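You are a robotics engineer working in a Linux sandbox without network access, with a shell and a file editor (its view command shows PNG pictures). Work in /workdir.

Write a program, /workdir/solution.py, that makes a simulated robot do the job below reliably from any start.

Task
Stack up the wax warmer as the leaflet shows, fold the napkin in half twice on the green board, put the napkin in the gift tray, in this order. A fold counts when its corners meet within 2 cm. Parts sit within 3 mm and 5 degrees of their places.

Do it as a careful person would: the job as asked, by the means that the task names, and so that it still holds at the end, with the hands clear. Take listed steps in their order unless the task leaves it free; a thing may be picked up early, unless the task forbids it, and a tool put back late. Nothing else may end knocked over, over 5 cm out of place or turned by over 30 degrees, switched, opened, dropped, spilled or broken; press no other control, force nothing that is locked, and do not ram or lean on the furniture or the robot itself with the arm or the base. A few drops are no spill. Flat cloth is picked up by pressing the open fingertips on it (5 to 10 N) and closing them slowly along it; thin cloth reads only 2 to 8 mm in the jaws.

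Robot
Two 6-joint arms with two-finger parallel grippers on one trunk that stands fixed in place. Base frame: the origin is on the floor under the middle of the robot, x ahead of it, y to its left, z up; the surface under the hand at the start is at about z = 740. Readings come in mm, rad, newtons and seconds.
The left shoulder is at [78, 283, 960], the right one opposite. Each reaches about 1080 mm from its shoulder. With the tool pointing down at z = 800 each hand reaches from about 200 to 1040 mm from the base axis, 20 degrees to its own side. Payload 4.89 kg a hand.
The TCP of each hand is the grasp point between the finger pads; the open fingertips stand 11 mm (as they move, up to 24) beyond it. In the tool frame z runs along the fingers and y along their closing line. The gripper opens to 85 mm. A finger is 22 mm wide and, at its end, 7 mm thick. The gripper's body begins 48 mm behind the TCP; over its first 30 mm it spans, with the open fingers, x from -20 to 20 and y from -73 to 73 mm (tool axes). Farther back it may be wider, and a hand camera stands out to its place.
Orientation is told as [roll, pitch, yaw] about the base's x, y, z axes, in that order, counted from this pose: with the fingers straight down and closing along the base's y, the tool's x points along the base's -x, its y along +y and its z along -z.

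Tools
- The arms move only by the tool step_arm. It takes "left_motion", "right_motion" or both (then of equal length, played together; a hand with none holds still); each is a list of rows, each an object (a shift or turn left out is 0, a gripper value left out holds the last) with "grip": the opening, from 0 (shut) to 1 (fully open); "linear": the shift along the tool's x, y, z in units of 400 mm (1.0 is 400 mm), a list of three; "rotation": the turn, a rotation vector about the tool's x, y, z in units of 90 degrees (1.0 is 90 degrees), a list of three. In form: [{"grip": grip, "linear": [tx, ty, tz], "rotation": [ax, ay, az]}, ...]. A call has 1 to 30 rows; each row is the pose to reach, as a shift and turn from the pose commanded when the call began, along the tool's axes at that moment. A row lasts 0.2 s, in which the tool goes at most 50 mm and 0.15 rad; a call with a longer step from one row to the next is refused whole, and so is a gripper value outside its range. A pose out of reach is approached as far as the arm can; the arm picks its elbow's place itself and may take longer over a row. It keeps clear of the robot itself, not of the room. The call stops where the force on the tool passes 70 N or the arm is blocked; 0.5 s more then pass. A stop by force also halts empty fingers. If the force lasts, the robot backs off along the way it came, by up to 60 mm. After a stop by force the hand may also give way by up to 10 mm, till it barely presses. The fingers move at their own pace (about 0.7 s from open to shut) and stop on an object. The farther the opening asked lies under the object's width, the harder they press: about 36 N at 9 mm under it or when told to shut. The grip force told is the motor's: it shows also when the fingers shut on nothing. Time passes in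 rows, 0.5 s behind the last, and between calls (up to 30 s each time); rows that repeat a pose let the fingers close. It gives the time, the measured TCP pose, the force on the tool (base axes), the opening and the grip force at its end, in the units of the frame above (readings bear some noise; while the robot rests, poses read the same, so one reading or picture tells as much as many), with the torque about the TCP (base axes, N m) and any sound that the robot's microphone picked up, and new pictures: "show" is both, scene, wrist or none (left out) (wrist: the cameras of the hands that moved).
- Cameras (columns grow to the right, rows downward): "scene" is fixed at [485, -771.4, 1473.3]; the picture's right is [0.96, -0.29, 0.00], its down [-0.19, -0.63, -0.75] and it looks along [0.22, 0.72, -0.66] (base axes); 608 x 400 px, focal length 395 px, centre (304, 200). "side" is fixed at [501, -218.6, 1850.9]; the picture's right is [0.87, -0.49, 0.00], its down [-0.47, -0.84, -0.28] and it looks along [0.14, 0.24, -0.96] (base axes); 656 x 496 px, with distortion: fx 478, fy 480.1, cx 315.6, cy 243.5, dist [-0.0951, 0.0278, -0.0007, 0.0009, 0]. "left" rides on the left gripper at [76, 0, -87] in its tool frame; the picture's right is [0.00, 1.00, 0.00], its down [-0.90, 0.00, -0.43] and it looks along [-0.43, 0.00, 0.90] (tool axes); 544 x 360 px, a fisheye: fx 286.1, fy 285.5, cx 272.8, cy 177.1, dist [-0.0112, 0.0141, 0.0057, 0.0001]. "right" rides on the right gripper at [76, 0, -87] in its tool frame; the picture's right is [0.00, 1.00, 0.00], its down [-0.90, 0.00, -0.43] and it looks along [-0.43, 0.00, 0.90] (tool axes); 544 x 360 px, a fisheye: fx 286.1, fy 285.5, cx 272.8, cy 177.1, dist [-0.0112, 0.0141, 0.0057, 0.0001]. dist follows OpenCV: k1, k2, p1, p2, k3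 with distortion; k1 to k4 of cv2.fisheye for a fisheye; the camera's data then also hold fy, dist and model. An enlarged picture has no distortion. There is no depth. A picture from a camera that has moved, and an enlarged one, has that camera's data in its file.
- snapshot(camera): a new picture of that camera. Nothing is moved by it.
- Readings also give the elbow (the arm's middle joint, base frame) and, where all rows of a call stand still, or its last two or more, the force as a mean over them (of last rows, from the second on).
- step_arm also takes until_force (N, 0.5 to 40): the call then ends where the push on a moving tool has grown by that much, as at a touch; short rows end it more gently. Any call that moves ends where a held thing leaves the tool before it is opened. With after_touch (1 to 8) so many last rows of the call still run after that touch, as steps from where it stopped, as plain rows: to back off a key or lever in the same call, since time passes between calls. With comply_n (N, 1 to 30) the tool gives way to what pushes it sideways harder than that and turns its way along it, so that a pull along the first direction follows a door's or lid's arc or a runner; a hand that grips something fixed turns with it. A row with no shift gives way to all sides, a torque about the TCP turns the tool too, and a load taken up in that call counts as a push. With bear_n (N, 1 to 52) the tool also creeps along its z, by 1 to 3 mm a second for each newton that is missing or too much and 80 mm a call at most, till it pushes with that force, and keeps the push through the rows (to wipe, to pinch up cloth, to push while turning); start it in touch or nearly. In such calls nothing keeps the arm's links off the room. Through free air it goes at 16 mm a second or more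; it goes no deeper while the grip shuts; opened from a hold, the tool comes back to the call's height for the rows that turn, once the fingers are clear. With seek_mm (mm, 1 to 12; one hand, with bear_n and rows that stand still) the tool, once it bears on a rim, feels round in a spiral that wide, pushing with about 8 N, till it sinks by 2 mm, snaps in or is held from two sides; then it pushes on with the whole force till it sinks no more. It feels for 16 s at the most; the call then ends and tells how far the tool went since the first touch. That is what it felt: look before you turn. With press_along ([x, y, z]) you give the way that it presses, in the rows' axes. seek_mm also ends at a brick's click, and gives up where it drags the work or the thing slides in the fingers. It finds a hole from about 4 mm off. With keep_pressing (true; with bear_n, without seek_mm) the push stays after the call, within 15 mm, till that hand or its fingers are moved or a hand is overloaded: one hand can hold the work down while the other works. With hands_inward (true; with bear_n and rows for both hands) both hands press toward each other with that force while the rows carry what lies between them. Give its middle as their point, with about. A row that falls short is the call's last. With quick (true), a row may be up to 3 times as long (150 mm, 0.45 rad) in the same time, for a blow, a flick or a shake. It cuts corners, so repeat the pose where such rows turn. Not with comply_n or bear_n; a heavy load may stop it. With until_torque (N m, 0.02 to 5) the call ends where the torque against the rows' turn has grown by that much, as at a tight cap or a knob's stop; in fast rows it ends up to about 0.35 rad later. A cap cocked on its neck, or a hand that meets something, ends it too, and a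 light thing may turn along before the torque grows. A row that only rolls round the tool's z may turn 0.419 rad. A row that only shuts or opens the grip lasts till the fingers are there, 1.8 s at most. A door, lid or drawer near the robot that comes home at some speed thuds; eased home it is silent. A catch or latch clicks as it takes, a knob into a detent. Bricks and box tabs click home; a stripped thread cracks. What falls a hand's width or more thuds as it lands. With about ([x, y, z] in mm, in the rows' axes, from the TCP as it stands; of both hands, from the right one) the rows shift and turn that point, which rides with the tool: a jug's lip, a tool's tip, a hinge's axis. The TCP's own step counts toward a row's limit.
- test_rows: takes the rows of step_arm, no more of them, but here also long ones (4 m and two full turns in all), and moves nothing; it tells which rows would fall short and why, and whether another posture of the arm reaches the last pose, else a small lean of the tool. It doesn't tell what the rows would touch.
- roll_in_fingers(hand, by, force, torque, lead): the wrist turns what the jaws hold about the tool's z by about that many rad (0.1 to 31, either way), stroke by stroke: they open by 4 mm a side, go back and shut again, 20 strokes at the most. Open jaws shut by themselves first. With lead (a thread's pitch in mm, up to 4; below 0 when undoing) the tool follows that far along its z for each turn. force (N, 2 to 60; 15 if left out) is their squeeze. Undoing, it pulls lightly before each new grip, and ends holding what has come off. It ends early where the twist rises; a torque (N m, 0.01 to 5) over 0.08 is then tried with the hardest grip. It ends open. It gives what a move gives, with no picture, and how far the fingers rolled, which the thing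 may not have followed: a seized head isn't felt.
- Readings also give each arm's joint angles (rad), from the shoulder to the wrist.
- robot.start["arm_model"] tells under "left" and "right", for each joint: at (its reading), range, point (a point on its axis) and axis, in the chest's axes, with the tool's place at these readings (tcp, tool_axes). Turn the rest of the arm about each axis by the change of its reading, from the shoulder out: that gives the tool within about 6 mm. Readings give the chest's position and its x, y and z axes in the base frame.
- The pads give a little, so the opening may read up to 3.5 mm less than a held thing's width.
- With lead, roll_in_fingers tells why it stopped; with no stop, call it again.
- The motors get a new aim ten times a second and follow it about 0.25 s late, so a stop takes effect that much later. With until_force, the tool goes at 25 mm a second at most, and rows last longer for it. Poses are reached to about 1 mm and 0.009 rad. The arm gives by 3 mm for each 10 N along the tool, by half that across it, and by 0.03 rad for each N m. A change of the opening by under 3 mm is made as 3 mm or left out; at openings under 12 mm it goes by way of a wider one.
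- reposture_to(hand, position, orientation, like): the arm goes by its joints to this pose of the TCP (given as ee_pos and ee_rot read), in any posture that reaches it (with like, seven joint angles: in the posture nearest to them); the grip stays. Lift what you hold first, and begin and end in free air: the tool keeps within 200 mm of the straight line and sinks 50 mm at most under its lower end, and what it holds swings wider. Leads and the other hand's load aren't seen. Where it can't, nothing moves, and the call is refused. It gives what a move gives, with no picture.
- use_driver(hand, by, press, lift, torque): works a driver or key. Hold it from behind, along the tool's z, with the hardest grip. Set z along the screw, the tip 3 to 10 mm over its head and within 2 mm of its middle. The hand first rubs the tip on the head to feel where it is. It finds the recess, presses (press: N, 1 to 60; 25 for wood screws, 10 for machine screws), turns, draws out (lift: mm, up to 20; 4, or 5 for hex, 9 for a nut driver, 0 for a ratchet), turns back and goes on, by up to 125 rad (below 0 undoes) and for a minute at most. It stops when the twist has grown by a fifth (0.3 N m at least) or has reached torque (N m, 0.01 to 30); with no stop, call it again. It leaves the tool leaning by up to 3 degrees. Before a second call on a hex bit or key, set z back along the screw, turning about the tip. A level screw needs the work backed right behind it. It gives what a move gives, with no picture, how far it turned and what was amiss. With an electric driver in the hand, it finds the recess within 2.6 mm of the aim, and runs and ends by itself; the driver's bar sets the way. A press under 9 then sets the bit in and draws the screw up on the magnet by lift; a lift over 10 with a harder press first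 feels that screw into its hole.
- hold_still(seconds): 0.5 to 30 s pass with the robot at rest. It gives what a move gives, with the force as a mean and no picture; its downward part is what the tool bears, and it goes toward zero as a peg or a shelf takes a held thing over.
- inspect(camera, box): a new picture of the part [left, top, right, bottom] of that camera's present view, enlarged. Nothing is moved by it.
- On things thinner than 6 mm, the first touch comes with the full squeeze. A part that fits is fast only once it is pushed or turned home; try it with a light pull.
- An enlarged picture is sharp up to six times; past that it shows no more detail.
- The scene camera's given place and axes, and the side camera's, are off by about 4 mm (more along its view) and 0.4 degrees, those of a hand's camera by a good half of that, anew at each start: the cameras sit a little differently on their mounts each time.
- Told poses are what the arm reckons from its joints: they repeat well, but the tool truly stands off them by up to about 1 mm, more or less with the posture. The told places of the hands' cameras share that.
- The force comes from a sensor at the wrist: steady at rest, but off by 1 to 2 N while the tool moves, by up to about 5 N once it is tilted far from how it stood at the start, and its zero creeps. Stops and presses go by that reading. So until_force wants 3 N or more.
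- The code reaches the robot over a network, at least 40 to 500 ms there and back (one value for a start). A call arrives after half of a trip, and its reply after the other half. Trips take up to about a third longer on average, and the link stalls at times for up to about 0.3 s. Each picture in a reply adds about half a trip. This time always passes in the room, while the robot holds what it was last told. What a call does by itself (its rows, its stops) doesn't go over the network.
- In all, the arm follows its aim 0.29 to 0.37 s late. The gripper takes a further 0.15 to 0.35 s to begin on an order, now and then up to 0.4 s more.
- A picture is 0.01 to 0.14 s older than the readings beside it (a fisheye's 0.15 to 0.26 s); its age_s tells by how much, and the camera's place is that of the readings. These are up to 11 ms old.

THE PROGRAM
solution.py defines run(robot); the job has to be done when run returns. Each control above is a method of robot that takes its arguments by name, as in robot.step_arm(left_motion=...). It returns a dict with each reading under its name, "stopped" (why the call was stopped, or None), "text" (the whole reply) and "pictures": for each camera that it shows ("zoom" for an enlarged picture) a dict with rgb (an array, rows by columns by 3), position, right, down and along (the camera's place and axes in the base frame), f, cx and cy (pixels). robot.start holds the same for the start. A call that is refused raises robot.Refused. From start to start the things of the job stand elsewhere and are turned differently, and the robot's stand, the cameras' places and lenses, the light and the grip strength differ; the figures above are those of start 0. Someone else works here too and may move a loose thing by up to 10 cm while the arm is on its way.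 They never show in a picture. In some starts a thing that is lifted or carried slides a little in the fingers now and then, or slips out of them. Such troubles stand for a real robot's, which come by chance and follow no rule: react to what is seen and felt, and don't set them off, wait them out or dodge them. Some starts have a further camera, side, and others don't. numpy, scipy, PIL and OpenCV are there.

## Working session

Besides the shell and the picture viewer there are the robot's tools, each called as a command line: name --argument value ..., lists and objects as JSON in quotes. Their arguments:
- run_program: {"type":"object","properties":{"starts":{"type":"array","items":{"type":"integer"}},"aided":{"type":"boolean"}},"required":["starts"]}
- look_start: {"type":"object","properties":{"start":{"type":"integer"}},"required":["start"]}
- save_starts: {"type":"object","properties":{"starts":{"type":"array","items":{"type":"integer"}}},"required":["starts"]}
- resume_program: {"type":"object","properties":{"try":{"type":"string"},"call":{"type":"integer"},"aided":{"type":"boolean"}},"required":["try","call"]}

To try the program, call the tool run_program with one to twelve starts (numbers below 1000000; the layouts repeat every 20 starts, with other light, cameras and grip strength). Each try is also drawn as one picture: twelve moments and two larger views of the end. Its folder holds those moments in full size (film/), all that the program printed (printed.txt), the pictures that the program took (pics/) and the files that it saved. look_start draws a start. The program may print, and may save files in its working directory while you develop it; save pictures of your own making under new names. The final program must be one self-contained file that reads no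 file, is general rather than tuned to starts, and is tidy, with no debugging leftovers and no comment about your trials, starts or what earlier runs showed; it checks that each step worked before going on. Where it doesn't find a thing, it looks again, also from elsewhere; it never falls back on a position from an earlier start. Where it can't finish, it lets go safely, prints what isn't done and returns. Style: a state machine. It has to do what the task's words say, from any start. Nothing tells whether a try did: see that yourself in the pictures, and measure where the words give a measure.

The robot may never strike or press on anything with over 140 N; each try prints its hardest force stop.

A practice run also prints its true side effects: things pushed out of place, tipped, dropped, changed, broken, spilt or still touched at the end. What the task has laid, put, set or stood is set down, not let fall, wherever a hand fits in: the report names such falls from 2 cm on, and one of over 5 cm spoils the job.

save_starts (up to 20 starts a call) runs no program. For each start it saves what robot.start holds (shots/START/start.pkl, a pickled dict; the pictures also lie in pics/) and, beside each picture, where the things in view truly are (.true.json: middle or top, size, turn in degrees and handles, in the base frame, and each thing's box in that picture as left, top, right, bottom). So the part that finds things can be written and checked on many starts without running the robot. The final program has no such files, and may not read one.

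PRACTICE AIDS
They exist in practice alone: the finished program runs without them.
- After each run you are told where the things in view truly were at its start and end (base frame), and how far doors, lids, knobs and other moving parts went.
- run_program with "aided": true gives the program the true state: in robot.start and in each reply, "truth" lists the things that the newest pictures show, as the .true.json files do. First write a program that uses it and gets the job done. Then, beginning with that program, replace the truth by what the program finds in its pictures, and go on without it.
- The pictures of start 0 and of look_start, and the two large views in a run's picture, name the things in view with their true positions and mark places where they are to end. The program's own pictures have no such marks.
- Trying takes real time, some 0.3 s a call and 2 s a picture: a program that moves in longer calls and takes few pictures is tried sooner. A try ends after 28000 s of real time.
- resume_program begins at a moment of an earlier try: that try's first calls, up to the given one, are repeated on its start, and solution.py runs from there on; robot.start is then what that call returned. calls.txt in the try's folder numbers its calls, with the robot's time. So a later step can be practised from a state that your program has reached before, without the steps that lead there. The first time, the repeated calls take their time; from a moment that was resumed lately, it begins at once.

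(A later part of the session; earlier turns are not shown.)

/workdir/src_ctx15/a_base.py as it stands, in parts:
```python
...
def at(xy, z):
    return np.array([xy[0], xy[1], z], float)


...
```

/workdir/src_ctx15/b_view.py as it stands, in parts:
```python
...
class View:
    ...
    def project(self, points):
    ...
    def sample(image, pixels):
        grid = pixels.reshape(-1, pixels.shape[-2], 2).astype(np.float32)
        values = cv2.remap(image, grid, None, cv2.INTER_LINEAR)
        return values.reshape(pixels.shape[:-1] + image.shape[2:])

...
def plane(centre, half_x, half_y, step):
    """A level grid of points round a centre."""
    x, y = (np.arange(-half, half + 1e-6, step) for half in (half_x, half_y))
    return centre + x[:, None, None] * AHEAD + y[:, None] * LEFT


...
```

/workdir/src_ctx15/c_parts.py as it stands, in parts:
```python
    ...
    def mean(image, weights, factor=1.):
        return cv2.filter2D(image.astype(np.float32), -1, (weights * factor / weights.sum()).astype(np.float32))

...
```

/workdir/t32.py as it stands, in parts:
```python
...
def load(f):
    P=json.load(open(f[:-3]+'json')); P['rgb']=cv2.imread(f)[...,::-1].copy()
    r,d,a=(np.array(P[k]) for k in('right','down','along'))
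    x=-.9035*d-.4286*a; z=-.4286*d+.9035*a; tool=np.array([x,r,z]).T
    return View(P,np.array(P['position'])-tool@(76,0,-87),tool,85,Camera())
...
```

```bash
cd /workdir; sed -n 300,535p solution.py; python3 - <<'E'
import ast,re,collections
s=open('/workdir/solution.py').read(); t=ast.parse(s)
names=set()
for n in ast.walk(t):
    if isinstance(n,(ast.FunctionDef,ast.ClassDef)): names.add(n.name)
    if isinstance(n,ast.Name) and isinstance(n.ctx,ast.Store): names.add(n.id)
    if isinstance(n,ast.Attribute) and isinstance(n.ctx,ast.Store): names.add(n.attr)
    if isinstance(n,ast.alias): names.add(n.asname or n.name)
    if isinstance(n,ast.arg): names.add(n.arg)
print('unused:',[n for n in names if len(re.findall(r'\b%s\b'%n,s))<2])
print(re.findall(r'.*(?:truth|open\(|print\().*',s))
E
```

```text
    for part in (p for p in PLAINEST_FIRST if p in wanted):
        scores = np.array([part_scores(views, part, grid, step) for grid in grids])
        for other, place in {**known, **found}.items():
            beside = np.linalg.norm((grids - place)[..., :2], axis=-1)
            scores[(beside < other.radius + part.radius - 8) & (grids[..., 2] < place[2] + other.height / 3)] = 0
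        best = np.unravel_index(scores.argmax(), scores.shape)
        if scores[best] > least:
            found[part] = grids[best]
    return found


def fit_part(view, part, guess, span=6., rise=0., near_half=False):
    """The place near a guess where a part's edges lie best on the picture's, and how well (0 to 1).

    With rise, the height is free by that much, too. near_half is for a part with others on it.
    """
    facing = SPOKES @ (view.eye - guess)
    edges = [(ring, facing > (-10 if near_half else -np.inf)) for ring in part.rims]
    edges += [(ring, facing > ring[0]) for ring in part.skirts]
    points = np.vstack([SPOKES[seen] * radius + UP * height for (radius, height), seen in edges])
    tangents = np.vstack([TANGENTS[seen] for _, seen in edges])
    scale = view.focal[0] / length(guess + UP * part.height - view.eye)
    fine = np.linspace(-1, 1, 5) if rise else np.zeros(1)
    stages = ((span, .75, np.arange(-rise, rise + 1e-6, 1.5), round(max(1.2, scale * .6), 1)),
              (1., .25, fine * 1.2, 1.2), (.21, .07, fine * .3, 1.2))
    place = guess
    for reach, step, lifts, blur in stages:
        offsets = np.arange(-reach, reach + 1e-6, step)
        places = place + np.array(list(itertools.product(offsets, offsets, lifts)))
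        strength, shows = view.edges(places[:, None] + points, tangents, blur)
        best = strength.sum(1).argmax()
        place = places[best]
    return place, float(strength[best].sum() / max(shows[best].sum(), len(points) / 3))


def solve_mount(views, foot):
    """The camera's true seat on the hand and the foot's place, from views of the foot from all round."""
    seen = [(fit_part(v, FOOT, foot, 9, 9)[0] - v.eye) @ v.axes for v in views]

    def misses(x):
        for view in views:
            view.remount(x[:6])
        off = [(v.eye + v.axes @ d - at(x[6:], foot[2])) / (.1, .1, .4) for v, d in zip(views, seen)]
        return np.r_[np.ravel(off), x[:3] / 2, x[3:6] / .004]

    result = least_squares(misses, np.r_[np.zeros(6), foot[:2]])
    return result.x[:6], at(result.x[6:], foot[2]), float(np.abs(result.fun[:-6]).max())


# ---------------------------------------------------------------- finding board, napkin and tray

class Outline:
    """A flat, roughly rectangular thing. Its axes are the ones nearest to ahead and left."""

    def __init__(self, points):
        self.points = points
        angle = cv2.minAreaRect(points[:, :2].astype(np.float32))[2]
        self.yaw = (angle + 45) % 90 - 45
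        self.ahead, self.left = (turn(UP, self.yaw) @ axis for axis in (AHEAD, LEFT))
        spans = points @ np.array([self.ahead, self.left]).T
        self.size = np.ptp(spans, axis=0)
        middle = spans.min(0) + self.size / 2
        self.centre = self.ahead * middle[0] + self.left * middle[1] + UP * points[0, 2]

    def corner(self, ahead, left):
        return self.points[(self.points @ (self.ahead * ahead + self.left * left)).argmax()]

    def edge(self, start, direction, lanes=(0,)):
        """How far the outline lies from a point along a direction: the mean over lanes to its sides."""
        along, aside = (self.points - start) @ direction, (self.points - start) @ np.cross(UP, direction)
        off = [np.abs(aside - lane) for lane in lanes]
        return float(np.mean([along[d <= max(2, d.min())].max() for d in off]))

    def overhang(self, inner):
        """How far another outline sticks out over this one's rectangle."""
        spans = np.abs((inner.points - self.centre) @ np.array([self.ahead, self.left]).T)
        return float((spans - self.size / 2).max())


class FlatMap:
    """Views laid over each other as seen from above, each spot sorted by its colour."""
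    KINDS = {'pale': (0, 0, 0), 'napkin': NAPKIN_COLOUR, 'board': BOARD_COLOUR, 'tray': TRAY_COLOUR}

    def __init__(self, views, centre, half, step=1.):
        self.grid, self.step = plane(centre, half, half, step), step
        seen = [view.colours(self.grid) for view in views]
        count = sum(shows.astype(np.float32) for _, shows in seen)
        colours = sum(colours * shows[..., None] for colours, shows in seen) / np.maximum(count, 1)[..., None]
        self.colours = cv2.GaussianBlur(colours, (0, 0), 1)
        scores = np.array([likeness(self.colours, colour, (.12, .12, .6)) for colour in self.KINDS.values()])
        known = (count > 0) & (scores.max(0) > .02)
        pale = (scores.argmax(0) == 0).astype(np.uint8)
        scores[0] *= cv2.morphologyEx(pale, cv2.MORPH_OPEN, self.brush(4))     # two colours blur into a pale seam
        self.kind = np.where(known, scores.argmax(0), -1)

    def brush(self, width):
        return np.ones((int(width / self.step) | 1,) * 2, np.uint8)

    def mask(self, kind):
        return (self.kind == list(self.KINDS).index(kind)).astype(np.uint8)

    def spots(self, kind):
        """All places of one kind, without specks."""
        return self.grid[cv2.morphologyEx(self.mask(kind), cv2.MORPH_OPEN, self.brush(3)) > 0]

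    def outline(self, *kinds, least=90.):
        """The largest patch of these kinds, with stripes bridged, if it is no smaller than least squared."""
        mask = cv2.morphologyEx(sum(self.mask(kind) for kind in kinds), cv2.MORPH_OPEN, self.brush(5))
        mask = cv2.morphologyEx(mask, cv2.MORPH_CLOSE, self.brush(17))
        rim = max(cv2.findContours(mask, cv2.RETR_EXTERNAL, cv2.CHAIN_APPROX_NONE)[0], key=cv2.contourArea,
                  default=None)
        if rim is None or cv2.contourArea(rim) * self.step ** 2 < least ** 2:
            return None
        return Outline(self.grid[rim[:, 0, 1], rim[:, 0, 0]])

    def onto_stripe(self, point, across):
        """The point, shifted across onto the napkin's stripe if one runs close by."""
        offsets = self.grid[self.mask('napkin') == 0] - point
        near = (np.abs(offsets @ across) < 22) & (np.abs(offsets @ np.cross(UP, across)) < 4)
        if near.sum() * self.step ** 2 < 20:
            return point
        return point + across * np.median(offsets[near] @ across)


# ---------------------------------------------------------------- the robot

class Rig:
    """Moves and pictures in the base frame. A pose is (TCP, tool axes, opening or None to keep it)."""

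    def __init__(self, robot):
        self.robot = robot
        self.readings = dict(robot.start)
        self.cameras = {hand: Camera() for hand in HANDS}
        self.wide = {}                # the last whole picture of each hand's camera

    def call(self, tool, **arguments):
        reply = getattr(self.robot, tool)(**arguments)
        self.readings.update(reply)
        return reply

    def tcp(self, hand):
        return np.array(self.readings[hand + '_ee_pos'], float)

    def axes(self, hand):
        return tool_axes(self.readings[hand + '_ee_rot'])

    def gap(self, hand):
        return self.readings[hand + '_finger_gap']

    def push(self, hand):
        return self.readings[hand + '_wrist_force'][2]

    def row(self, hand, tcp, axes, gap):
        now = self.axes(hand)
        row = {'linear': (now.T @ (tcp - self.tcp(hand)) / 400).tolist(),
               'rotation': (Rotation.from_matrix(now.T @ axes).as_rotvec() / (math.pi / 2)).tolist()}
        if gap is not None:
            row['grip'] = float(np.clip(gap / WIDE, 0, 1))
        return row

    def follow(self, ways, **options):
        """Run each hand through its poses. Tells why they did not get to the end, or None."""
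        for first in range(0, len(next(iter(ways.values()))), 30):
            pieces = {hand: way[first:first + 30] for hand, way in ways.items()}
            rows = {hand + '_motion': [self.row(hand, *pose) for pose in piece] for hand, piece in pieces.items()}
            stopped = self.call('step_arm', **rows, **options)['stopped']
            if stopped:
                return stopped
            if any(length(self.tcp(hand) - piece[-1][0]) > 8 for hand, piece in pieces.items()):
                return 'a hand fell short of its goal'
        return None

    def move(self, goals, step=40., dwell=0, **options):
        """Take each hand straight to its pose. Tells why they did not get there, or None."""
        turns = {hand: Rotation.from_matrix(axes @ self.axes(hand).T).as_rotvec()
                 for hand, (_, axes, _) in goals.items()}
        count = max(1, *(math.ceil(max(length(goals[hand][0] - self.tcp(hand)) / step, length(turns[hand]) / .12))
                         for hand in goals))
        shares = [min(1, i / count) for i in range(1, count + dwell + 1)]
        return self.follow({hand: [(self.tcp(hand) + (tcp - self.tcp(hand)) * share,
                                    Rotation.from_rotvec(turns[hand] * share).as_matrix() @ self.axes(hand), gap)
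                                   for share in shares] for hand, (tcp, _, gap) in goals.items()}, **options)

    def go(self, goals, **options):
        """A move through free air, which has to get there."""
        if self.move(goals, **options):
            trouble = self.move(goals, **options)
            if trouble:
                raise GiveUp(trouble)

    def shift(self, hands, offset, **options):
        return self.move({hand: (self.tcp(hand) + offset, self.axes(hand), None) for hand in hands}, **options)

    def travel(self, goals, level):
        """Rise to a level, cross over and come down to the poses."""
        low = [hand for hand in goals if self.tcp(hand)[2] < level - 5]
        if low:
            self.move({hand: (at(self.tcp(hand), level), self.axes(hand), None) for hand in low}, step=30)
        self.go({hand: (at(tcp, max(tcp[2], level)), axes, gap) for hand, (tcp, axes, gap) in goals.items()})
        if any(tcp[2] < level - 1 for tcp, _, _ in goals.values()):
            self.go(goals, step=25)

    def grip(self, hands, gap, rows=5):
        self.call('step_arm', **{hand + '_motion': [{'grip': float(np.clip(gap / WIDE, 0, 1))}] * rows
                                 for hand in hands})

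    def settle(self):
        self.call('hold_still', seconds=.5)

    def view(self, hand, picture):
        return View(picture, self.tcp(hand), self.axes(hand), self.gap(hand), self.cameras[hand])

    def look(self, hand):
        self.settle()
        self.wide[hand] = self.view(hand, self.call('snapshot', camera=hand)['pictures'][hand])
        return self.wide[hand]

    def zoom(self, hand, point, radius):
        """An enlarged picture of the surroundings of a point."""
        self.settle()
        wide, lens = self.wide[hand], self.wide[hand].picture
        point = wide.tcp + wide.tool @ self.axes(hand).T @ (point - self.tcp(hand))
        middle, half = wide.project(point), lens['f'] * radius / length(point - wide.eye)
        size = lens['rgb'].shape[1::-1]
        box = np.r_[np.clip(middle - half, 0, np.subtract(size, 40)), np.clip(middle + half, 40, size)]
        return self.view(hand, self.call('inspect', camera=hand, box=[int(x) for x in box])['pictures']['zoom'])

    def feel(self, hand, depth):
        """Sink until something is touched. Gives the height of the shut fingertips there, or None."""
        touched = self.shift([hand], -UP * depth, step=5, until_force=4)
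        self.settle()
        return self.tcp(hand)[2] - tip_length(0) if touched else None


# ---------------------------------------------------------------- the job

unused: []
["        print('Stopped: %s.' % trouble)", "        print('The hands could not be taken clear: %s' % trouble)", "        print('%s: %s' % ('Done' if step in job.done else 'NOT DONE', step))"]
```

run_program --starts '[5112,5113,5114,5115,5116,5117,5118,5119,5120,5127,5142,5151]'

```text
start 5112: the program ran to its end; ended at 640 s after 346 calls; force stops 0; side effects: none; picture: runs/126_start5112/film.png
truly, at the start (base frame, mm): warmer foot middle [753.0, 316.0, 750.0], turned -11.0 degrees; tealight cup middle [577.0, 472.0, 749.0], turned -13.0 degrees; tealight middle [592.0, 550.0, 756.0], turned -22.0 degrees; warmer sleeve middle [672.0, 428.0, 775.0], turned -22.0 degrees; copper collar middle [880.0, 329.0, 749.0], turned 47.0 degrees; melting dish middle [677.0, 591.0, 750.0], turned -117.0 degrees; wax tart middle [750.0, 411.0, 748.0], turned -24.0 degrees; pierced dome middle [873.0, 442.0, 760.0], turned 123.0 degrees; napkin middle [704.0, 66.0, 744.0], its own corners [[553.0, 207.0, 745.0], [563.0, -75.0, 745.0], [846.0, -70.0, 745.0], [836.0, 212.0, 745.0]], 100% lying open; green board top [710.0, 80.0, 744.0], turned -90.0 degrees; gift tray top [772.0, -232.0, 745.0], turned -85.0 degrees; gift tray middle [772.0, -232.0, 751.0], turned -85.0 degrees
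truly, at the end (base frame, mm): warmer foot middle [752.0, 316.0, 750.0], turned -11.0 degrees; tealight cup middle [752.0, 316.0, 758.0], turned -15.0 degrees; tealight middle [752.0, 316.0, 769.0], turned -21.0 degrees; warmer sleeve middle [752.0, 315.0, 789.0], turned -22.0 degrees; copper collar middle [752.0, 316.0, 826.0], turned 78.0 degrees; melting dish middle [753.0, 316.0, 839.0], turned -117.0 degrees; wax tart middle [752.0, 316.0, 849.0], turned 15.0 degrees; pierced dome middle [753.0, 316.0, 863.0], turned 123.0 degrees; napkin middle [780.0, -233.0, 748.0], its own corners [[710.0, -161.0, 749.0], [713.0, -168.0, 746.0], [723.0, -162.0, 746.0], [719.0, -161.0, 747.0]], 28% lying open; green board top [710.0, 80.0, 744.0], turned -90.0 degrees; gift tray top [772.0, -232.0, 745.0], turned -85.0 degrees; gift tray middle [772.0, -232.0, 751.0], turned -85.0 degrees
Done: stack the wax warmer
Done: fold the napkin twice
Done: put the napkin in the gift tray

start 5113: the program ran to its end; ended at 694 s after 353 calls; force stops 0; side effects: none; picture: runs/126_start5113/film.png
truly, at the start (base frame, mm): warmer foot middle [763.0, 259.0, 750.0], turned -79.0 degrees; tealight cup middle [645.0, 275.0, 749.0], turned 24.0 degrees; tealight middle [970.0, 331.0, 756.0], turned 123.0 degrees; warmer sleeve middle [681.0, 406.0, 775.0], turned -102.0 degrees; copper collar middle [864.0, 216.0, 749.0], turned -91.0 degrees; melting dish middle [862.0, 313.0, 750.0], turned 92.0 degrees; wax tart middle [861.0, 447.0, 748.0], turned 42.0 degrees; pierced dome middle [955.0, 425.0, 760.0], turned 161.0 degrees; napkin middle [736.0, -41.0, 744.0], its own corners [[593.0, 108.0, 745.0], [587.0, -173.0, 745.0], [870.0, -185.0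, 745.0], [876.0, 97.0, 745.0]], 100% lying open; green board top [760.0, -20.0, 744.0], turned -90.0 degrees; gift tray top [707.0, -343.0, 745.0], turned -87.0 degrees; wax tablet middle [755.0, 720.0, 789.0], turned -82.0 degrees; gift tray middle [707.0, -343.0, 751.0], turned -87.0 degrees; folded class t-shirt middle [802.0, 727.0, 771.0], turned -89.0 degrees; folded class t-shirt middle [794.0, 719.0, 750.0], turned -91.0 degrees
truly, at the end (base frame, mm): warmer foot middle [763.0, 258.0, 750.0], turned -79.0 degrees; tealight cup middle [764.0, 258.0, 758.0], turned 23.0 degrees; tealight middle [764.0, 258.0, 769.0], turned 123.0 degrees; warmer sleeve middle [763.0, 258.0, 789.0], turned -102.0 degrees; copper collar middle [763.0, 258.0, 826.0], turned -112.0 degrees; melting dish middle [763.0, 258.0, 839.0], turned 102.0 degrees; wax tart middle [764.0, 258.0, 849.0], turned 42.0 degrees; pierced dome middle [763.0, 258.0, 863.0], turned 164.0 degrees; napkin middle [710.0, -339.0, 748.0], its own corners [[643.0, -267.0, 748.0], [626.0, -292.0, 746.0], [648.0, -271.0, 746.0], [651.0, -266.0, 747.0]], 28% lying open; green board top [760.0, -20.0, 744.0], turned -90.0 degrees; gift tray top [707.0, -343.0, 745.0], turned -87.0 degrees; gift tray middle [707.0, -343.0, 751.0], turned -87.0 degrees
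Done: stack the wax warmer
Done: fold the napkin twice
Done: put the napkin in the gift tray

start 5114: the program ran to its end; ended at 615 s after 346 calls; force stops 0; side effects: none; picture: runs/126_start5114/film.png
truly, at the start (base frame, mm): warmer foot middle [737.0, 162.0, 750.0], turned 81.0 degrees; tealight cup middle [613.0, 452.0, 749.0], turned 75.0 degrees; tealight middle [766.0, 309.0, 756.0], turned 24.0 degrees; warmer sleeve middle [699.0, 422.0, 775.0], turned 98.0 degrees; copper collar middle [596.0, 174.0, 749.0], turned -145.0 degrees; melting dish middle [835.0, 428.0, 750.0], turned 110.0 degrees; wax tart middle [662.0, 325.0, 748.0], turned -92.0 degrees; pierced dome middle [852.0, 287.0, 760.0], turned -63.0 degrees; napkin middle [694.0, -66.0, 744.0], its own corners [[545.0, 76.0, 745.0], [551.0, -205.0, 745.0], [835.0, -203.0, 745.0], [828.0, 78.0, 745.0]], 100% lying open; green board top [710.0, -70.0, 744.0], turned -90.0 degrees; gift tray top [761.0, -380.0, 745.0], turned -94.0 degrees; gift tray middle [761.0, -380.0, 751.0], turned -94.0 degrees
truly, at the end (base frame, mm): warmer foot middle [737.0, 161.0, 750.0], turned 81.0 degrees; tealight cup middle [737.0, 161.0, 758.0], turned 75.0 degrees; tealight middle [737.0, 161.0, 769.0], turned 25.0 degrees; warmer sleeve middle [736.0, 161.0, 789.0], turned 98.0 degrees; copper collar middle [737.0, 161.0, 826.0], turned -146.0 degrees; melting dish middle [736.0, 161.0, 839.0], turned 109.0 degrees; wax tart middle [736.0, 161.0, 849.0], turned -92.0 degrees; pierced dome middle [736.0, 161.0, 863.0], turned -63.0 degrees; napkin middle [766.0, -380.0, 748.0], its own corners [[701.0, -303.0, 748.0], [704.0, -308.0, 746.0], [713.0, -305.0, 746.0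], [710.0, -304.0, 748.0]], 28% lying open; green board top [710.0, -70.0, 744.0], turned -90.0 degrees; gift tray top [761.0, -380.0, 745.0], turned -94.0 degrees; wax tablet middle [705.0, 670.0, 789.0], turned -82.0 degrees; gift tray middle [761.0, -380.0, 751.0], turned -94.0 degrees; folded class t-shirt middle [752.0, 677.0, 771.0], turned -89.0 degrees; folded class t-shirt middle [744.0, 669.0, 750.0], turned -91.0 degrees
Done: stack the wax warmer
Done: fold the napkin twice
Done: put the napkin in the gift tray

start 5115: the program ran to its end; ended at 621 s after 346 calls; force stops 0; side effects: none; picture: runs/126_start5115/film.png
truly, at the start (base frame, mm): warmer foot middle [762.0, 337.0, 750.0], turned -64.0 degrees; tealight cup middle [757.0, 457.0, 749.0], turned 173.0 degrees; tealight middle [641.0, 515.0, 756.0], turned 71.0 degrees; warmer sleeve middle [583.0, 337.0, 775.0], turned -1.0 degrees; copper collar middle [877.0, 292.0, 749.0], turned 94.0 degrees; melting dish middle [615.0, 250.0, 750.0], turned -174.0 degrees; wax tart middle [644.0, 441.0, 748.0], turned -14.0 degrees; pierced dome middle [841.0, 555.0, 760.0], turned -71.0 degrees; napkin middle [764.0, 6.0, 744.0], its own corners [[629.0, 162.0, 745.0], [608.0, -119.0, 745.0], [891.0, -144.0, 745.0], [911.0, 136.0, 745.0]], 100% lying open; green board top [760.0, 30.0, 744.0], turned -90.0 degrees; gift tray top [770.0, -272.0, 745.0], turned -87.0 degrees; gift tray middle [770.0, -272.0, 751.0], turned -87.0 degrees
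truly, at the end (base frame, mm): warmer foot middle [762.0, 337.0, 750.0], turned -64.0 degrees; tealight cup middle [762.0, 337.0, 758.0], turned 173.0 degrees; tealight middle [761.0, 337.0, 769.0], turned 71.0 degrees; warmer sleeve middle [762.0, 337.0, 789.0], turned -1.0 degrees; copper collar middle [762.0, 337.0, 826.0], turned 84.0 degrees; melting dish middle [762.0, 337.0, 839.0], turned -173.0 degrees; wax tart middle [762.0, 337.0, 849.0], turned -13.0 degrees; pierced dome middle [762.0, 337.0, 863.0], turned -71.0 degrees; napkin middle [777.0, -274.0, 748.0], its own corners [[706.0, -203.0, 748.0], [709.0, -208.0, 746.0], [716.0, -205.0, 747.0], [714.0, -203.0, 748.0]], 28% lying open; green board top [760.0, 30.0, 744.0], turned -90.0 degrees; gift tray top [770.0, -272.0, 745.0], turned -87.0 degrees; gift tray middle [770.0, -272.0, 751.0], turned -87.0 degrees
Done: stack the wax warmer
Done: fold the napkin twice
Done: put the napkin in the gift tray

start 5116: the program ran to its end; ended at 653 s after 375 calls; force stops 0; side effects: none; picture: runs/126_start5116/film.png
truly, at the start (base frame, mm): warmer foot middle [668.0, 347.0, 750.0], turned -86.0 degrees; tealight cup middle [579.0, 318.0, 749.0], turned 88.0 degrees; tealight middle [921.0, 334.0, 756.0], turned -96.0 degrees; warmer sleeve middle [734.0, 468.0, 775.0], turned -57.0 degrees; copper collar middle [832.0, 344.0, 749.0], turned -3.0 degrees; melting dish middle [836.0, 455.0, 750.0], turned -35.0 degrees; wax tart middle [626.0, 496.0, 748.0], turned -145.0 degrees; pierced dome middle [692.0, 604.0, 760.0], turned 0.0 degrees; napkin middle [702.0, 68.0, 744.0], its own corners [[565.0, 222.0, 745.0], [548.0, -59.0, 745.0], [831.0, -81.0, 745.0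], [848.0, 200.0, 745.0]], 100% lying open; green board top [710.0, 80.0, 744.0], turned -90.0 degrees; gift tray top [674.0, -230.0, 745.0], turned -86.0 degrees; gift tray middle [674.0, -230.0, 751.0], turned -86.0 degrees
truly, at the end (base frame, mm): warmer foot middle [668.0, 347.0, 750.0], turned -86.0 degrees; tealight cup middle [667.0, 347.0, 758.0], turned 88.0 degrees; tealight middle [667.0, 347.0, 769.0], turned -96.0 degrees; warmer sleeve middle [667.0, 347.0, 789.0], turned -56.0 degrees; copper collar middle [667.0, 347.0, 826.0], turned -3.0 degrees; melting dish middle [667.0, 347.0, 839.0], turned -35.0 degrees; wax tart middle [668.0, 347.0, 849.0], turned -146.0 degrees; pierced dome middle [668.0, 347.0, 863.0], turned 0.0 degrees; napkin middle [676.0, -230.0, 748.0], its own corners [[604.0, -161.0, 748.0], [608.0, -165.0, 746.0], [613.0, -163.0, 747.0], [612.0, -160.0, 748.0]], 26% lying open; green board top [710.0, 80.0, 744.0], turned -90.0 degrees; gift tray top [674.0, -230.0, 745.0], turned -86.0 degrees; gift tray middle [674.0, -230.0, 751.0], turned -86.0 degrees
Done: stack the wax warmer
Done: fold the napkin twice
Done: put the napkin in the gift tray

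start 5117: the program ran to its end; ended at 615 s after 345 calls; force stops 0; side effects: none; picture: runs/126_start5117/film.png
truly, at the start (base frame, mm): warmer foot middle [834.0, 193.0, 750.0], turned -96.0 degrees; tealight cup middle [598.0, 283.0, 749.0], turned 113.0 degrees; tealight middle [724.0, 201.0, 756.0], turned -142.0 degrees; warmer sleeve middle [611.0, 173.0, 775.0], turned 175.0 degrees; copper collar middle [962.0, 352.0, 749.0], turned -81.0 degrees; melting dish middle [794.0, 298.0, 750.0], turned -67.0 degrees; wax tart middle [789.0, 382.0, 748.0], turned 87.0 degrees; pierced dome middle [702.0, 450.0, 760.0], turned -52.0 degrees; napkin middle [769.0, -88.0, 744.0], its own corners [[640.0, 73.0, 745.0], [609.0, -206.0, 745.0], [890.0, -242.0, 745.0], [921.0, 38.0, 745.0]], 100% lying open; green board top [760.0, -70.0, 744.0], turned -90.0 degrees; gift tray top [686.0, -404.0, 745.0], turned -90.0 degrees; wax tablet middle [755.0, 670.0, 789.0], turned -82.0 degrees; gift tray middle [686.0, -404.0, 751.0], turned -90.0 degrees; folded class t-shirt middle [802.0, 677.0, 771.0], turned -89.0 degrees; folded class t-shirt middle [794.0, 669.0, 750.0], turned -91.0 degrees
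truly, at the end (base frame, mm): warmer foot middle [834.0, 199.0, 750.0], turned -96.0 degrees; tealight cup middle [834.0, 200.0, 758.0], turned 113.0 degrees; tealight middle [834.0, 200.0, 769.0], turned -142.0 degrees; warmer sleeve middle [834.0, 200.0, 789.0], turned 175.0 degrees; copper collar middle [834.0, 200.0, 826.0], turned -81.0 degrees; melting dish middle [834.0, 200.0, 839.0], turned -56.0 degrees; wax tart middle [833.0, 199.0, 849.0], turned 86.0 degrees; pierced dome middle [834.0, 199.0, 863.0], turned -52.0 degrees; napkin middle [694.0, -404.0, 748.0], its own corners [[627.0, -329.0, 748.0], [630.0, -334.0, 746.0], [637.0, -331.0, 747.0], [635.0, -330.0, 748.0]], 28% lying open; green board top [760.0, -70.0, 744.0], turned -90.0 degrees; gift tray top [686.0, -404.0, 745.0], turned -90.0 degrees; gift tray middle [686.0, -404.0, 751.0], turned -90.0 degrees; wax tablet middle [755.0, 670.0, 789.0], turned -82.0 degrees
Done: stack the wax warmer
Done: fold the napkin twice
Done: put the napkin in the gift tray

start 5118: the program ran to its end; ended at 627 s after 376 calls; force stops 0; side effects: none; picture: runs/126_start5118/film.png
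truly, at the start (base frame, mm): warmer foot middle [787.0, 152.0, 750.0], turned -175.0 degrees; tealight cup middle [673.0, 221.0, 749.0], turned -147.0 degrees; tealight middle [641.0, 112.0, 756.0], turned -147.0 degrees; warmer sleeve middle [771.0, 295.0, 775.0], turned -40.0 degrees; copper collar middle [903.0, 151.0, 749.0], turned 38.0 degrees; melting dish middle [876.0, 260.0, 750.0], turned -8.0 degrees; wax tart middle [644.0, 378.0, 748.0], turned 50.0 degrees; pierced dome middle [782.0, 400.0, 760.0], turned -101.0 degrees; napkin middle [784.0, -141.0, 744.0], its own corners [[636.0, 3.0, 745.0], [640.0, -279.0, 745.0], [923.0, -280.0, 745.0], [920.0, 1.0, 745.0]], 100% lying open; green board top [760.0, -120.0, 744.0], turned -90.0 degrees; gift tray top [781.0, -430.0, 745.0], turned -95.0 degrees; wax tablet middle [755.0, 620.0, 789.0], turned -82.0 degrees; folded class t-shirt middle [802.0, 627.0, 771.0], turned -89.0 degrees; gift tray middle [781.0, -430.0, 751.0], turned -95.0 degrees; folded class t-shirt middle [794.0, 619.0, 750.0], turned -91.0 degrees
truly, at the end (base frame, mm): warmer foot middle [787.0, 152.0, 750.0], turned -175.0 degrees; tealight cup middle [787.0, 152.0, 758.0], turned -147.0 degrees; tealight middle [786.0, 152.0, 769.0], turned -146.0 degrees; warmer sleeve middle [786.0, 152.0, 789.0], turned -40.0 degrees; copper collar middle [786.0, 152.0, 826.0], turned 78.0 degrees; melting dish middle [787.0, 152.0, 839.0], turned -9.0 degrees; wax tart middle [786.0, 153.0, 849.0], turned 50.0 degrees; pierced dome middle [787.0, 152.0, 863.0], turned -101.0 degrees; napkin middle [783.0, -430.0, 748.0], its own corners [[721.0, -351.0, 748.0], [722.0, -357.0, 746.0], [731.0, -354.0, 747.0], [729.0, -352.0,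 748.0]], 28% lying open; green board top [760.0, -120.0, 744.0], turned -90.0 degrees; gift tray top [781.0, -430.0, 745.0], turned -95.0 degrees; gift tray middle [781.0, -430.0, 751.0], turned -95.0 degrees; folded class t-shirt middle [802.0, 627.0, 771.0], turned -89.0 degrees; folded class t-shirt middle [794.0, 619.0, 750.0], turned -91.0 degrees
Done: stack the wax warmer
Done: fold the napkin twice
Done: put the napkin in the gift tray

start 5119: the program ran to its end; ended at 693 s after 346 calls; force stops 0; side effects: none; picture: runs/126_start5119/film.png
truly, at the start (base frame, mm): warmer foot middle [678.0, 244.0, 750.0], turned -83.0 degrees; tealight cup middle [758.0, 384.0, 749.0], turned -64.0 degrees; tealight middle [642.0, 420.0, 756.0], turned -164.0 degrees; warmer sleeve middle [525.0, 310.0, 775.0], turned -77.0 degrees; copper collar middle [652.0, 350.0, 749.0], turned -84.0 degrees; melting dish middle [550.0, 488.0, 750.0], turned -172.0 degrees; wax tart middle [482.0, 412.0, 748.0], turned 119.0 degrees; pierced dome middle [738.0, 520.0, 760.0], turned 144.0 degrees; napkin middle [655.0, -36.0, 744.0], its own corners [[492.0, 90.0, 745.0], [527.0, -189.0, 745.0], [809.0, -158.0, 745.0], [774.0, 121.0, 745.0]], 100% lying open; green board top [660.0, -20.0, 744.0], turned -90.0 degrees; gift tray top [655.0, -344.0, 745.0], turned -95.0 degrees; warmer leaflet middle [947.0, 275.0, 873.0], turned -83.0 degrees; gift tray middle [655.0, -344.0, 751.0], turned -95.0 degrees; wax tablet middle [655.0, 720.0, 789.0], turned -82.0 degrees; folded class t-shirt middle [702.0, 727.0, 771.0], turned -89.0 degrees; folded class t-shirt middle [694.0, 719.0, 750.0], turned -91.0 degrees
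truly, at the end (base frame, mm): warmer foot middle [678.0, 244.0, 750.0], turned -83.0 degrees; tealight cup middle [679.0, 245.0, 758.0], turned -65.0 degrees; tealight middle [679.0, 245.0, 769.0], turned -123.0 degrees; warmer sleeve middle [679.0, 245.0, 789.0], turned -78.0 degrees; copper collar middle [679.0, 244.0, 826.0], turned -63.0 degrees; melting dish middle [679.0, 244.0, 839.0], turned -173.0 degrees; wax tart middle [679.0, 244.0, 849.0], turned 120.0 degrees; pierced dome middle [679.0, 244.0, 863.0], turned 144.0 degrees; napkin middle [656.0, -343.0, 748.0], its own corners [[593.0, -264.0, 748.0], [596.0, -269.0, 746.0], [603.0, -267.0, 747.0], [601.0, -265.0, 748.0]], 27% lying open; green board top [660.0, -20.0, 744.0], turned -90.0 degrees; gift tray top [655.0, -344.0, 745.0], turned -95.0 degrees; gift tray middle [655.0, -344.0, 751.0], turned -95.0 degrees; wax tablet middle [655.0, 720.0, 789.0], turned -82.0 degrees; folded class t-shirt middle [702.0, 727.0, 771.0], turned -89.0 degrees; folded class t-shirt middle [694.0, 719.0, 750.0], turned -91.0 degrees
Done: stack the wax warmer
Done: fold the napkin twice
Done: put the napkin in the gift tray

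start 5120: the program ran to its end; ended at 804 s after 387 calls; force stops 0; side effects: none; picture: runs/126_start5120/film.png
truly, at the start (base frame, mm): warmer foot middle [702.0, 433.0, 750.0], turned 111.0 degrees; tealight cup middle [564.0, 177.0, 749.0], turned 138.0 degrees; tealight middle [778.0, 253.0, 756.0], turned -109.0 degrees; warmer sleeve middle [638.0, 257.0, 775.0], turned 92.0 degrees; copper collar middle [695.0, 149.0, 749.0], turned 168.0 degrees; melting dish middle [902.0, 403.0, 750.0], turned 56.0 degrees; wax tart middle [555.0, 357.0, 748.0], turned -51.0 degrees; pierced dome middle [906.0, 193.0, 760.0], turned -110.0 degrees; napkin middle [685.0, -92.0, 744.0], its own corners [[536.0, 50.0, 745.0], [542.0, -231.0, 745.0], [826.0, -229.0, 745.0], [819.0, 52.0, 745.0]], 100% lying open; green board top [710.0, -70.0, 744.0], turned -90.0 degrees; gift tray top [711.0, -386.0, 745.0], turned -88.0 degrees; gift tray middle [711.0, -386.0, 751.0], turned -88.0 degrees
truly, at the end (base frame, mm): warmer foot middle [659.0, 497.0, 750.0], turned 107.0 degrees; tealight cup middle [659.0, 497.0, 758.0], turned 137.0 degrees; tealight middle [659.0, 497.0, 769.0], turned -108.0 degrees; warmer sleeve middle [660.0, 497.0, 789.0], turned 93.0 degrees; copper collar middle [660.0, 497.0, 826.0], turned 168.0 degrees; melting dish middle [660.0, 497.0, 839.0], turned 56.0 degrees; wax tart middle [660.0, 498.0, 849.0], turned -51.0 degrees; pierced dome middle [659.0, 497.0, 863.0], turned -110.0 degrees; napkin middle [710.0, -387.0, 748.0], its own corners [[638.0, -317.0, 749.0], [641.0, -323.0, 746.0], [648.0, -318.0, 747.0], [646.0, -317.0, 748.0]], 27% lying open; green board top [710.0, -70.0, 744.0], turned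 -90.0 degrees; gift tray top [711.0, -386.0, 745.0], turned -88.0 degrees; gift tray middle [711.0, -386.0, 751.0], turned -88.0 degrees; wax tablet middle [705.0, 670.0, 789.0], turned -82.0 degrees; folded class t-shirt middle [752.0, 677.0, 771.0], turned -89.0 degrees; folded class t-shirt middle [744.0, 669.0, 750.0], turned -91.0 degrees
Done: stack the wax warmer
Done: fold the napkin twice
Done: put the napkin in the gift tray

start 5127: the program ran to its end; ended at 651 s after 373 calls; force stops 0; side effects: none; picture: runs/126_start5127/film.png
truly, at the start (base frame, mm): warmer foot middle [636.0, 286.0, 750.0], turned -152.0 degrees; tealight cup middle [746.0, 153.0, 749.0], turned -97.0 degrees; tealight middle [785.0, 236.0, 756.0], turned 50.0 degrees; warmer sleeve middle [760.0, 330.0, 775.0], turned -53.0 degrees; copper collar middle [746.0, 481.0, 749.0], turned 53.0 degrees; melting dish middle [876.0, 267.0, 750.0], turned 101.0 degrees; wax tart middle [632.0, 447.0, 748.0], turned -145.0 degrees; pierced dome middle [875.0, 364.0, 760.0], turned 10.0 degrees; napkin middle [780.0, -79.0, 744.0], its own corners [[626.0, 58.0, 745.0], [642.0, -222.0, 745.0], [925.0, -212.0, 745.0], [909.0, 69.0, 745.0]], 100% lying open; green board top [760.0, -70.0, 744.0], turned -90.0 degrees; gift tray top [787.0, -393.0, 745.0], turned -84.0 degrees; wax tablet middle [755.0, 670.0, 789.0], turned -82.0 degrees
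truly, at the end (base frame, mm): warmer foot middle [636.0, 285.0, 750.0], turned -152.0 degrees; tealight cup middle [636.0, 285.0, 758.0], turned -99.0 degrees; tealight middle [636.0, 285.0, 769.0], turned 70.0 degrees; warmer sleeve middle [637.0, 285.0, 789.0], turned -54.0 degrees; copper collar middle [636.0, 284.0, 826.0], turned 57.0 degrees; melting dish middle [636.0, 284.0, 839.0], turned 101.0 degrees; wax tart middle [637.0, 284.0, 849.0], turned -145.0 degrees; pierced dome middle [636.0, 284.0, 863.0], turned 11.0 degrees; napkin middle [792.0, -393.0, 748.0], its own corners [[718.0, -325.0, 749.0], [720.0, -331.0, 746.0], [729.0, -325.0, 747.0], [727.0, -324.0, 748.0]], 28% lying open; green board top [760.0, -70.0, 744.0], turned -90.0 degrees; gift tray top [787.0, -393.0, 745.0], turned -84.0 degrees; gift tray middle [787.0, -393.0, 751.0], turned -84.0 degrees; wax tablet middle [755.0, 670.0, 789.0], turned -82.0 degrees
Done: stack the wax warmer
Done: fold the napkin twice
Done: put the napkin in the gift tray

start 5142: the program ran to its end; ended at 563 s after 346 calls; force stops 0; side effects: none; picture: runs/126_start5142/film.png
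truly, at the start (base frame, mm): warmer foot middle [743.0, 181.0, 750.0], turned 16.0 degrees; tealight cup middle [598.0, 156.0, 749.0], turned 165.0 degrees; tealight middle [848.0, 404.0, 756.0], turned -18.0 degrees; warmer sleeve middle [710.0, 287.0, 775.0], turned -91.0 degrees; copper collar middle [896.0, 222.0, 749.0], turned 101.0 degrees; melting dish middle [928.0, 312.0, 750.0], turned 38.0 degrees; wax tart middle [628.0, 260.0, 748.0], turned 148.0 degrees; pierced dome middle [624.0, 411.0, 760.0], turned 13.0 degrees; napkin middle [749.0, -82.0, 744.0], its own corners [[588.0, 46.0, 745.0], [619.0, -233.0, 745.0], [902.0, -206.0, 745.0], [870.0, 74.0, 745.0]], 100% lying open; green board top [760.0, -70.0, 744.0], turned -90.0 degrees; gift tray top [684.0, -377.0, 745.0], turned -92.0 degrees; gift tray middle [684.0, -377.0, 751.0], turned -92.0 degrees
truly, at the end (base frame, mm): warmer foot middle [744.0, 181.0, 750.0], turned 16.0 degrees; tealight cup middle [744.0, 180.0, 758.0], turned 165.0 degrees; tealight middle [744.0, 180.0, 769.0], turned -17.0 degrees; warmer sleeve middle [743.0, 181.0, 789.0], turned -91.0 degrees; copper collar middle [743.0, 181.0, 826.0], turned 101.0 degrees; melting dish middle [744.0, 181.0, 839.0], turned 39.0 degrees; wax tart middle [745.0, 180.0, 849.0], turned 147.0 degrees; pierced dome middle [744.0, 181.0, 863.0], turned 13.0 degrees; napkin middle [690.0, -369.0, 748.0], its own corners [[629.0, -292.0, 748.0], [613.0, -312.0, 746.0], [641.0, -290.0, 746.0], [649.0, -307.0, 747.0]], 28% lying open; green board top [760.0, -70.0, 744.0], turned -90.0 degrees; gift tray top [684.0, -377.0, 745.0], turned -92.0 degrees; gift tray middle [684.0, -377.0, 751.0], turned -92.0 degrees; wax tablet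 middle [755.0, 670.0, 789.0], turned -82.0 degrees
Done: stack the wax warmer
Done: fold the napkin twice
Done: put the napkin in the gift tray

start 5151: the program ran to its end; ended at 682 s after 386 calls; force stops 0; side effects: none; picture: runs/126_start5151/film.png
truly, at the start (base frame, mm): warmer foot middle [735.0, 266.0, 750.0], turned 47.0 degrees; tealight cup middle [675.0, 430.0, 749.0], turned -20.0 degrees; tealight middle [937.0, 512.0, 756.0], turned 103.0 degrees; warmer sleeve middle [665.0, 515.0, 775.0], turned -119.0 degrees; copper collar middle [874.0, 277.0, 749.0], turned 70.0 degrees; melting dish middle [787.0, 411.0, 750.0], turned -56.0 degrees; wax tart middle [609.0, 394.0, 748.0], turned 169.0 degrees; pierced dome middle [900.0, 426.0, 760.0], turned -139.0 degrees; napkin middle [732.0, 6.0, 744.0], its own corners [[588.0, 154.0, 745.0], [584.0, -128.0, 745.0], [868.0, -137.0, 745.0], [871.0, 145.0, 745.0]], 100% lying open; green board top [760.0, 30.0, 744.0], turned -90.0 degrees; gift tray top [743.0, -293.0, 745.0], turned -94.0 degrees; gift tray middle [743.0, -293.0, 751.0], turned -94.0 degrees
truly, at the end (base frame, mm): warmer foot middle [802.0, 323.0, 750.0], turned 45.0 degrees; tealight cup middle [802.0, 323.0, 758.0], turned 21.0 degrees; tealight middle [802.0, 323.0, 769.0], turned 103.0 degrees; warmer sleeve middle [802.0, 323.0, 789.0], turned -120.0 degrees; copper collar middle [802.0, 323.0, 826.0], turned 70.0 degrees; melting dish middle [802.0, 323.0, 839.0], turned -5.0 degrees; wax tart middle [803.0, 323.0, 849.0], turned 169.0 degrees; pierced dome middle [802.0, 323.0, 863.0], turned -139.0 degrees; napkin middle [748.0, -293.0, 748.0], its own corners [[686.0, -214.0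, 748.0], [690.0, -217.0, 746.0], [699.0, -215.0, 747.0], [694.0, -215.0, 747.0]], 28% lying open; green board top [760.0, 30.0, 744.0], turned -90.0 degrees; gift tray top [743.0, -294.0, 745.0], turned -94.0 degrees; gift tray middle [743.0, -294.0, 751.0], turned -94.0 degrees
Done: stack the wax warmer
Done: fold the napkin twice
Done: put the napkin in the gift tray
```

```bash
cd /workdir; cat t32.py; ls runs/126_start5113/pics | tail -32; ls runs/126_start5142/pics | tail -32; sed -n '236,353p' runs/126_start5113/calls.txt | awk '{printf "%s:%s:%s  ",$1,$2,substr($4,1,4)}'; echo; echo; sed -n '229,346p' runs/126_start5142/calls.txt | awk '{printf "%s:%s:%s  ",$1,$2,substr($4,1,4)}'
```

```text
import glob,json,sys,os
exec(''.join(open(f).read() for f in sorted(glob.glob('/workdir/src/*.py'))))
def load(f):
    P=json.load(open(f[:-3]+'json')); P['rgb']=cv2.imread(f)[...,::-1].copy()
    r,d,a=(np.array(P[k]) for k in('right','down','along'))
    x=-.9035*d-.4286*a; z=-.4286*d+.9035*a; tool=np.array([x,r,z]).T
    return View(P,np.array(P['position'])-tool@(76,0,-87),tool,85,Camera())
if __name__=='__main__':
  rows=[]
  for d in sys.argv[1:]:
    d=glob.glob('runs/*%s'%d)[-1]
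    F=[f for f in sorted(glob.glob(d+'/pics/*.png')) if not f.endswith('zoom.png')]
    F=[F[i] for i in(-12,-10,-8,-4,-2)]; ims=[]
    for f in F:
        v=load(f); g=plane(at(v.tcp+(20,0,0),747),240,240,2); im=v.sample(v.picture['rgb'],v.project(g)).astype(float)
        m=(im[...,0]>im[...,1]*1.15)&(im[...,2]>im[...,1]*1.03)&(im.sum(-1)>120); m=cv2.morphologyEx(m.astype(np.uint8),cv2.MORPH_OPEN,np.ones((5,5)))>0
        c=g[m].mean(0); g=plane(c,110,150 if f is F[0] else 110,.7)
        ims.append(v.sample(v.picture['rgb'],v.project(g))[::-1,::-1,::-1].copy())
    cv2.putText(ims[0],d[-4:],(5,15),0,.5,(0,255,255)); rows.append(np.hstack(ims))
  cv2.imwrite('view/q.png',np.vstack(rows))
260_right.json
260_right.png
264_left.json
264_left.png
267_left.json
267_left.png
292_left.json
292_left.png
295_left.json
295_left.png
310_left.json
310_left.png
321_left.json
321_left.png
324_left.json
324_left.png
344_left.json
344_left.png
347_left.json
347_left.png
351_right.json
351_right.png
354_right.json
354_right.png
374_right.json
374_right.png
377_right.json
377_right.png
395_right.json
395_right.png
398_right.json
398_right.png
250_right.json
250_right.png
254_left.json
254_left.png
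258_left.json
258_left.png
281_left.json
281_left.png
284_left.json
284_left.png
300_left.json
300_left.png
311_left.json
311_left.png
314_left.json
314_left.png
334_left.json
334_left.png
337_left.json
337_left.png
341_right.json
341_right.png
344_right.json
344_right.png
364_right.json
364_right.png
367_right.json
367_right.png
385_right.json
385_right.png
388_right.json
388_right.png
236:421.0:step  237:423.0:step  238:427.8:step  239:430.0:step  240:432.4:step  241:435.4:step  242:439.9:step  243:445.7:step  244:447.9:step  245:449.9:step  246:451.7:step  247:455.5:step  248:457.4:step  249:461.1:step  250:462.4:hold  251:462.8:snap  252:464.6:step  253:465.9:hold  254:466.2:snap  255:471.1:step  256:473.7:step  257:475.9:step  258:478.4:step  259:480.0:step  260:482.0:step  261:484.1:step  262:486.1:step  263:488.2:step  264:498.4:step  265:500.6:step  266:503.2:step  267:504.5:hold  268:504.8:snap  269:508.1:step  270:512.5:step  271:518.6:step  272:520.8:step  273:522.8:step  274:525.0:step  275:527.8:step  276:529.0:step  277:530.2:hold  278:530.5:snap  279:532.3:step  280:533.6:hold  281:533.9:snap  282:538.0:step  283:541.4:step  284:543.1:step  285:545.1:step  286:548.9:step  287:551.0:step  288:552.8:step  289:556.5:step  290:558.5:step  291:560.2:step  292:564.0:step  293:566.1:step  294:569.0:step  295:571.0:step  296:574.5:step  297:578.3:step  298:579.6:hold  299:579.9:snap  300:581.6:step  301:583.0:hold  302:583.3:snap  303:587.6:step  304:589.9:step  305:591.2:hold  306:591.5:snap  307:593.2:step  308:594.6:hold  309:594.9:snap  310:597.2:step  311:598.9:step  312:600.9:step  313:602.8:step  314:604.1:hold  315:608.3:step  316:610.1:step  317:619.0:step  318:621.0:step  319:628.0:step  320:630.2:step  321:632.6:step  322:635.0:step  323:638.1:step  324:639.8:step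  325:642.1:step  326:643.4:hold  327:643.8:snap  328:645.5:step  329:646.9:hold  330:647.2:snap  331:649.6:step  332:651.3:step  333:653.3:step  334:657.1:step  335:659.1:step  336:661.0:step  337:664.8:step  338:666.7:step  339:668.4:step  340:672.1:step  341:674.1:step  342:677.2:step  343:679.2:step  344:681.0:step  345:682.8:step  346:684.1:hold  347:684.4:snap  348:686.1:step  349:687.4:hold  350:687.7:snap  351:689.3:step  352:690.5:step  353:693.4:step  

229:334.2:step  230:335.8:step  231:339.7:step  232:341.5:step  233:343.6:step  234:346.2:step  235:350.4:step  236:355.9:step  237:357.7:step  238:359.4:step  239:360.8:step  240:364.2:step  241:365.7:step  242:369.1:step  243:370.1:hold  244:370.2:snap  245:371.7:step  246:372.7:hold  247:372.8:snap  248:376.1:step  249:377.3:step  250:380.0:step  251:382.8:step  252:384.1:step  253:385.9:step  254:387.5:step  255:389.1:step  256:390.8:step  257:395.6:step  258:397.4:step  259:399.6:step  260:400.7:hold  261:400.7:snap  262:403.5:step  263:407.9:step  264:413.6:step  265:415.4:step  266:417.0:step  267:419.1:step  268:421.3:step  269:422.1:step  270:423.2:hold  271:423.2:snap  272:424.5:step  273:425.6:hold  274:425.6:snap  275:429.6:step  276:433.2:step  277:435.3:step  278:436.9:step  279:440.4:step  280:442.0:step  281:443.6:step  282:447.0:step  283:448.7:step  284:449.9:step  285:453.4:step  286:455.0:step  287:457.4:step  288:458.9:step  289:461.7:step  290:465.3:step  291:466.4:hold  292:466.4:snap  293:467.8:step  294:468.9:hold  295:468.9:snap  296:472.8:step  297:475.2:step  298:476.3:hold  299:476.3:snap  300:477.6:step  301:478.7:hold  302:478.7:snap  303:481.4:step  304:482.7:step  305:484.3:step  306:486.0:step  307:487.0:hold  308:490.9:step  309:492.3:step  310:500.5:step  311:502.2:step  312:509.6:step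  313:511.3:step  314:513.5:step  315:515.5:step  316:518.1:step  317:519.6:step  318:521.4:step  319:522.5:hold  320:522.5:snap  321:523.8:step  322:524.8:hold  323:524.9:snap  324:527.1:step  325:528.3:step  326:530.1:step  327:533.5:step  328:535.1:step  329:536.6:step  330:540.0:step  331:541.6:step  332:542.9:step  333:546.3:step  334:547.9:step  335:550.4:step  336:552.0:step  337:553.4:step  338:554.6:step  339:555.7:hold  340:555.8:snap  341:557.9:step  342:558.9:hold  343:559.0:snap  344:560.0:step  345:560.8:step  346:563.2:step  
```

```bash
cd /workdir; cat > t42.py <<'E'
exec(open('t32.py').read().split("if __name__")[0])
rows=[]
for d in sys.argv[1:]:
    d=glob.glob('runs/*%s'%d)[-1]
    F=[f for f in sorted(glob.glob(d+'/pics/*.png')) if not f.endswith('zoom.png')]
    ims=[]
    for i in(-13,-11,-10,-8,-2):
        f=F[i]; v=load(f)
        if i==-11:
            im=cv2.resize(v.picture['rgb'][...,::-1],None,fx=315/360,fy=315/360); ims.append(im[:315].copy()); continue
        g=plane(at(v.tcp+(20,0,0),747),240,240,2); im=v.sample(v.picture['rgb'],v.project(g)).astype(float)
        m=(im[...,0]>im[...,1]*1.15)&(im[...,2]>im[...,1]*1.03)&(im.sum(-1)>120); m=cv2.morphologyEx(m.astype(np.uint8),cv2.MORPH_OPEN,np.ones((5,5)))>0
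        c=g[m].mean(0); g=plane(c,110,150 if i==-13 else 110,.7)
        ims.append(v.sample(v.picture['rgb'],v.project(g))[::-1,::-1,::-1].copy())
    cv2.putText(ims[0],d[-4:],(5,15),0,.5,(0,255,255)); rows.append(np.hstack(ims))
cv2.imwrite('view/q.png',np.vstack(rows))
E
python3 t42.py 126_start5113 126_start5142 126_start5114
```

```text
(no output)
```

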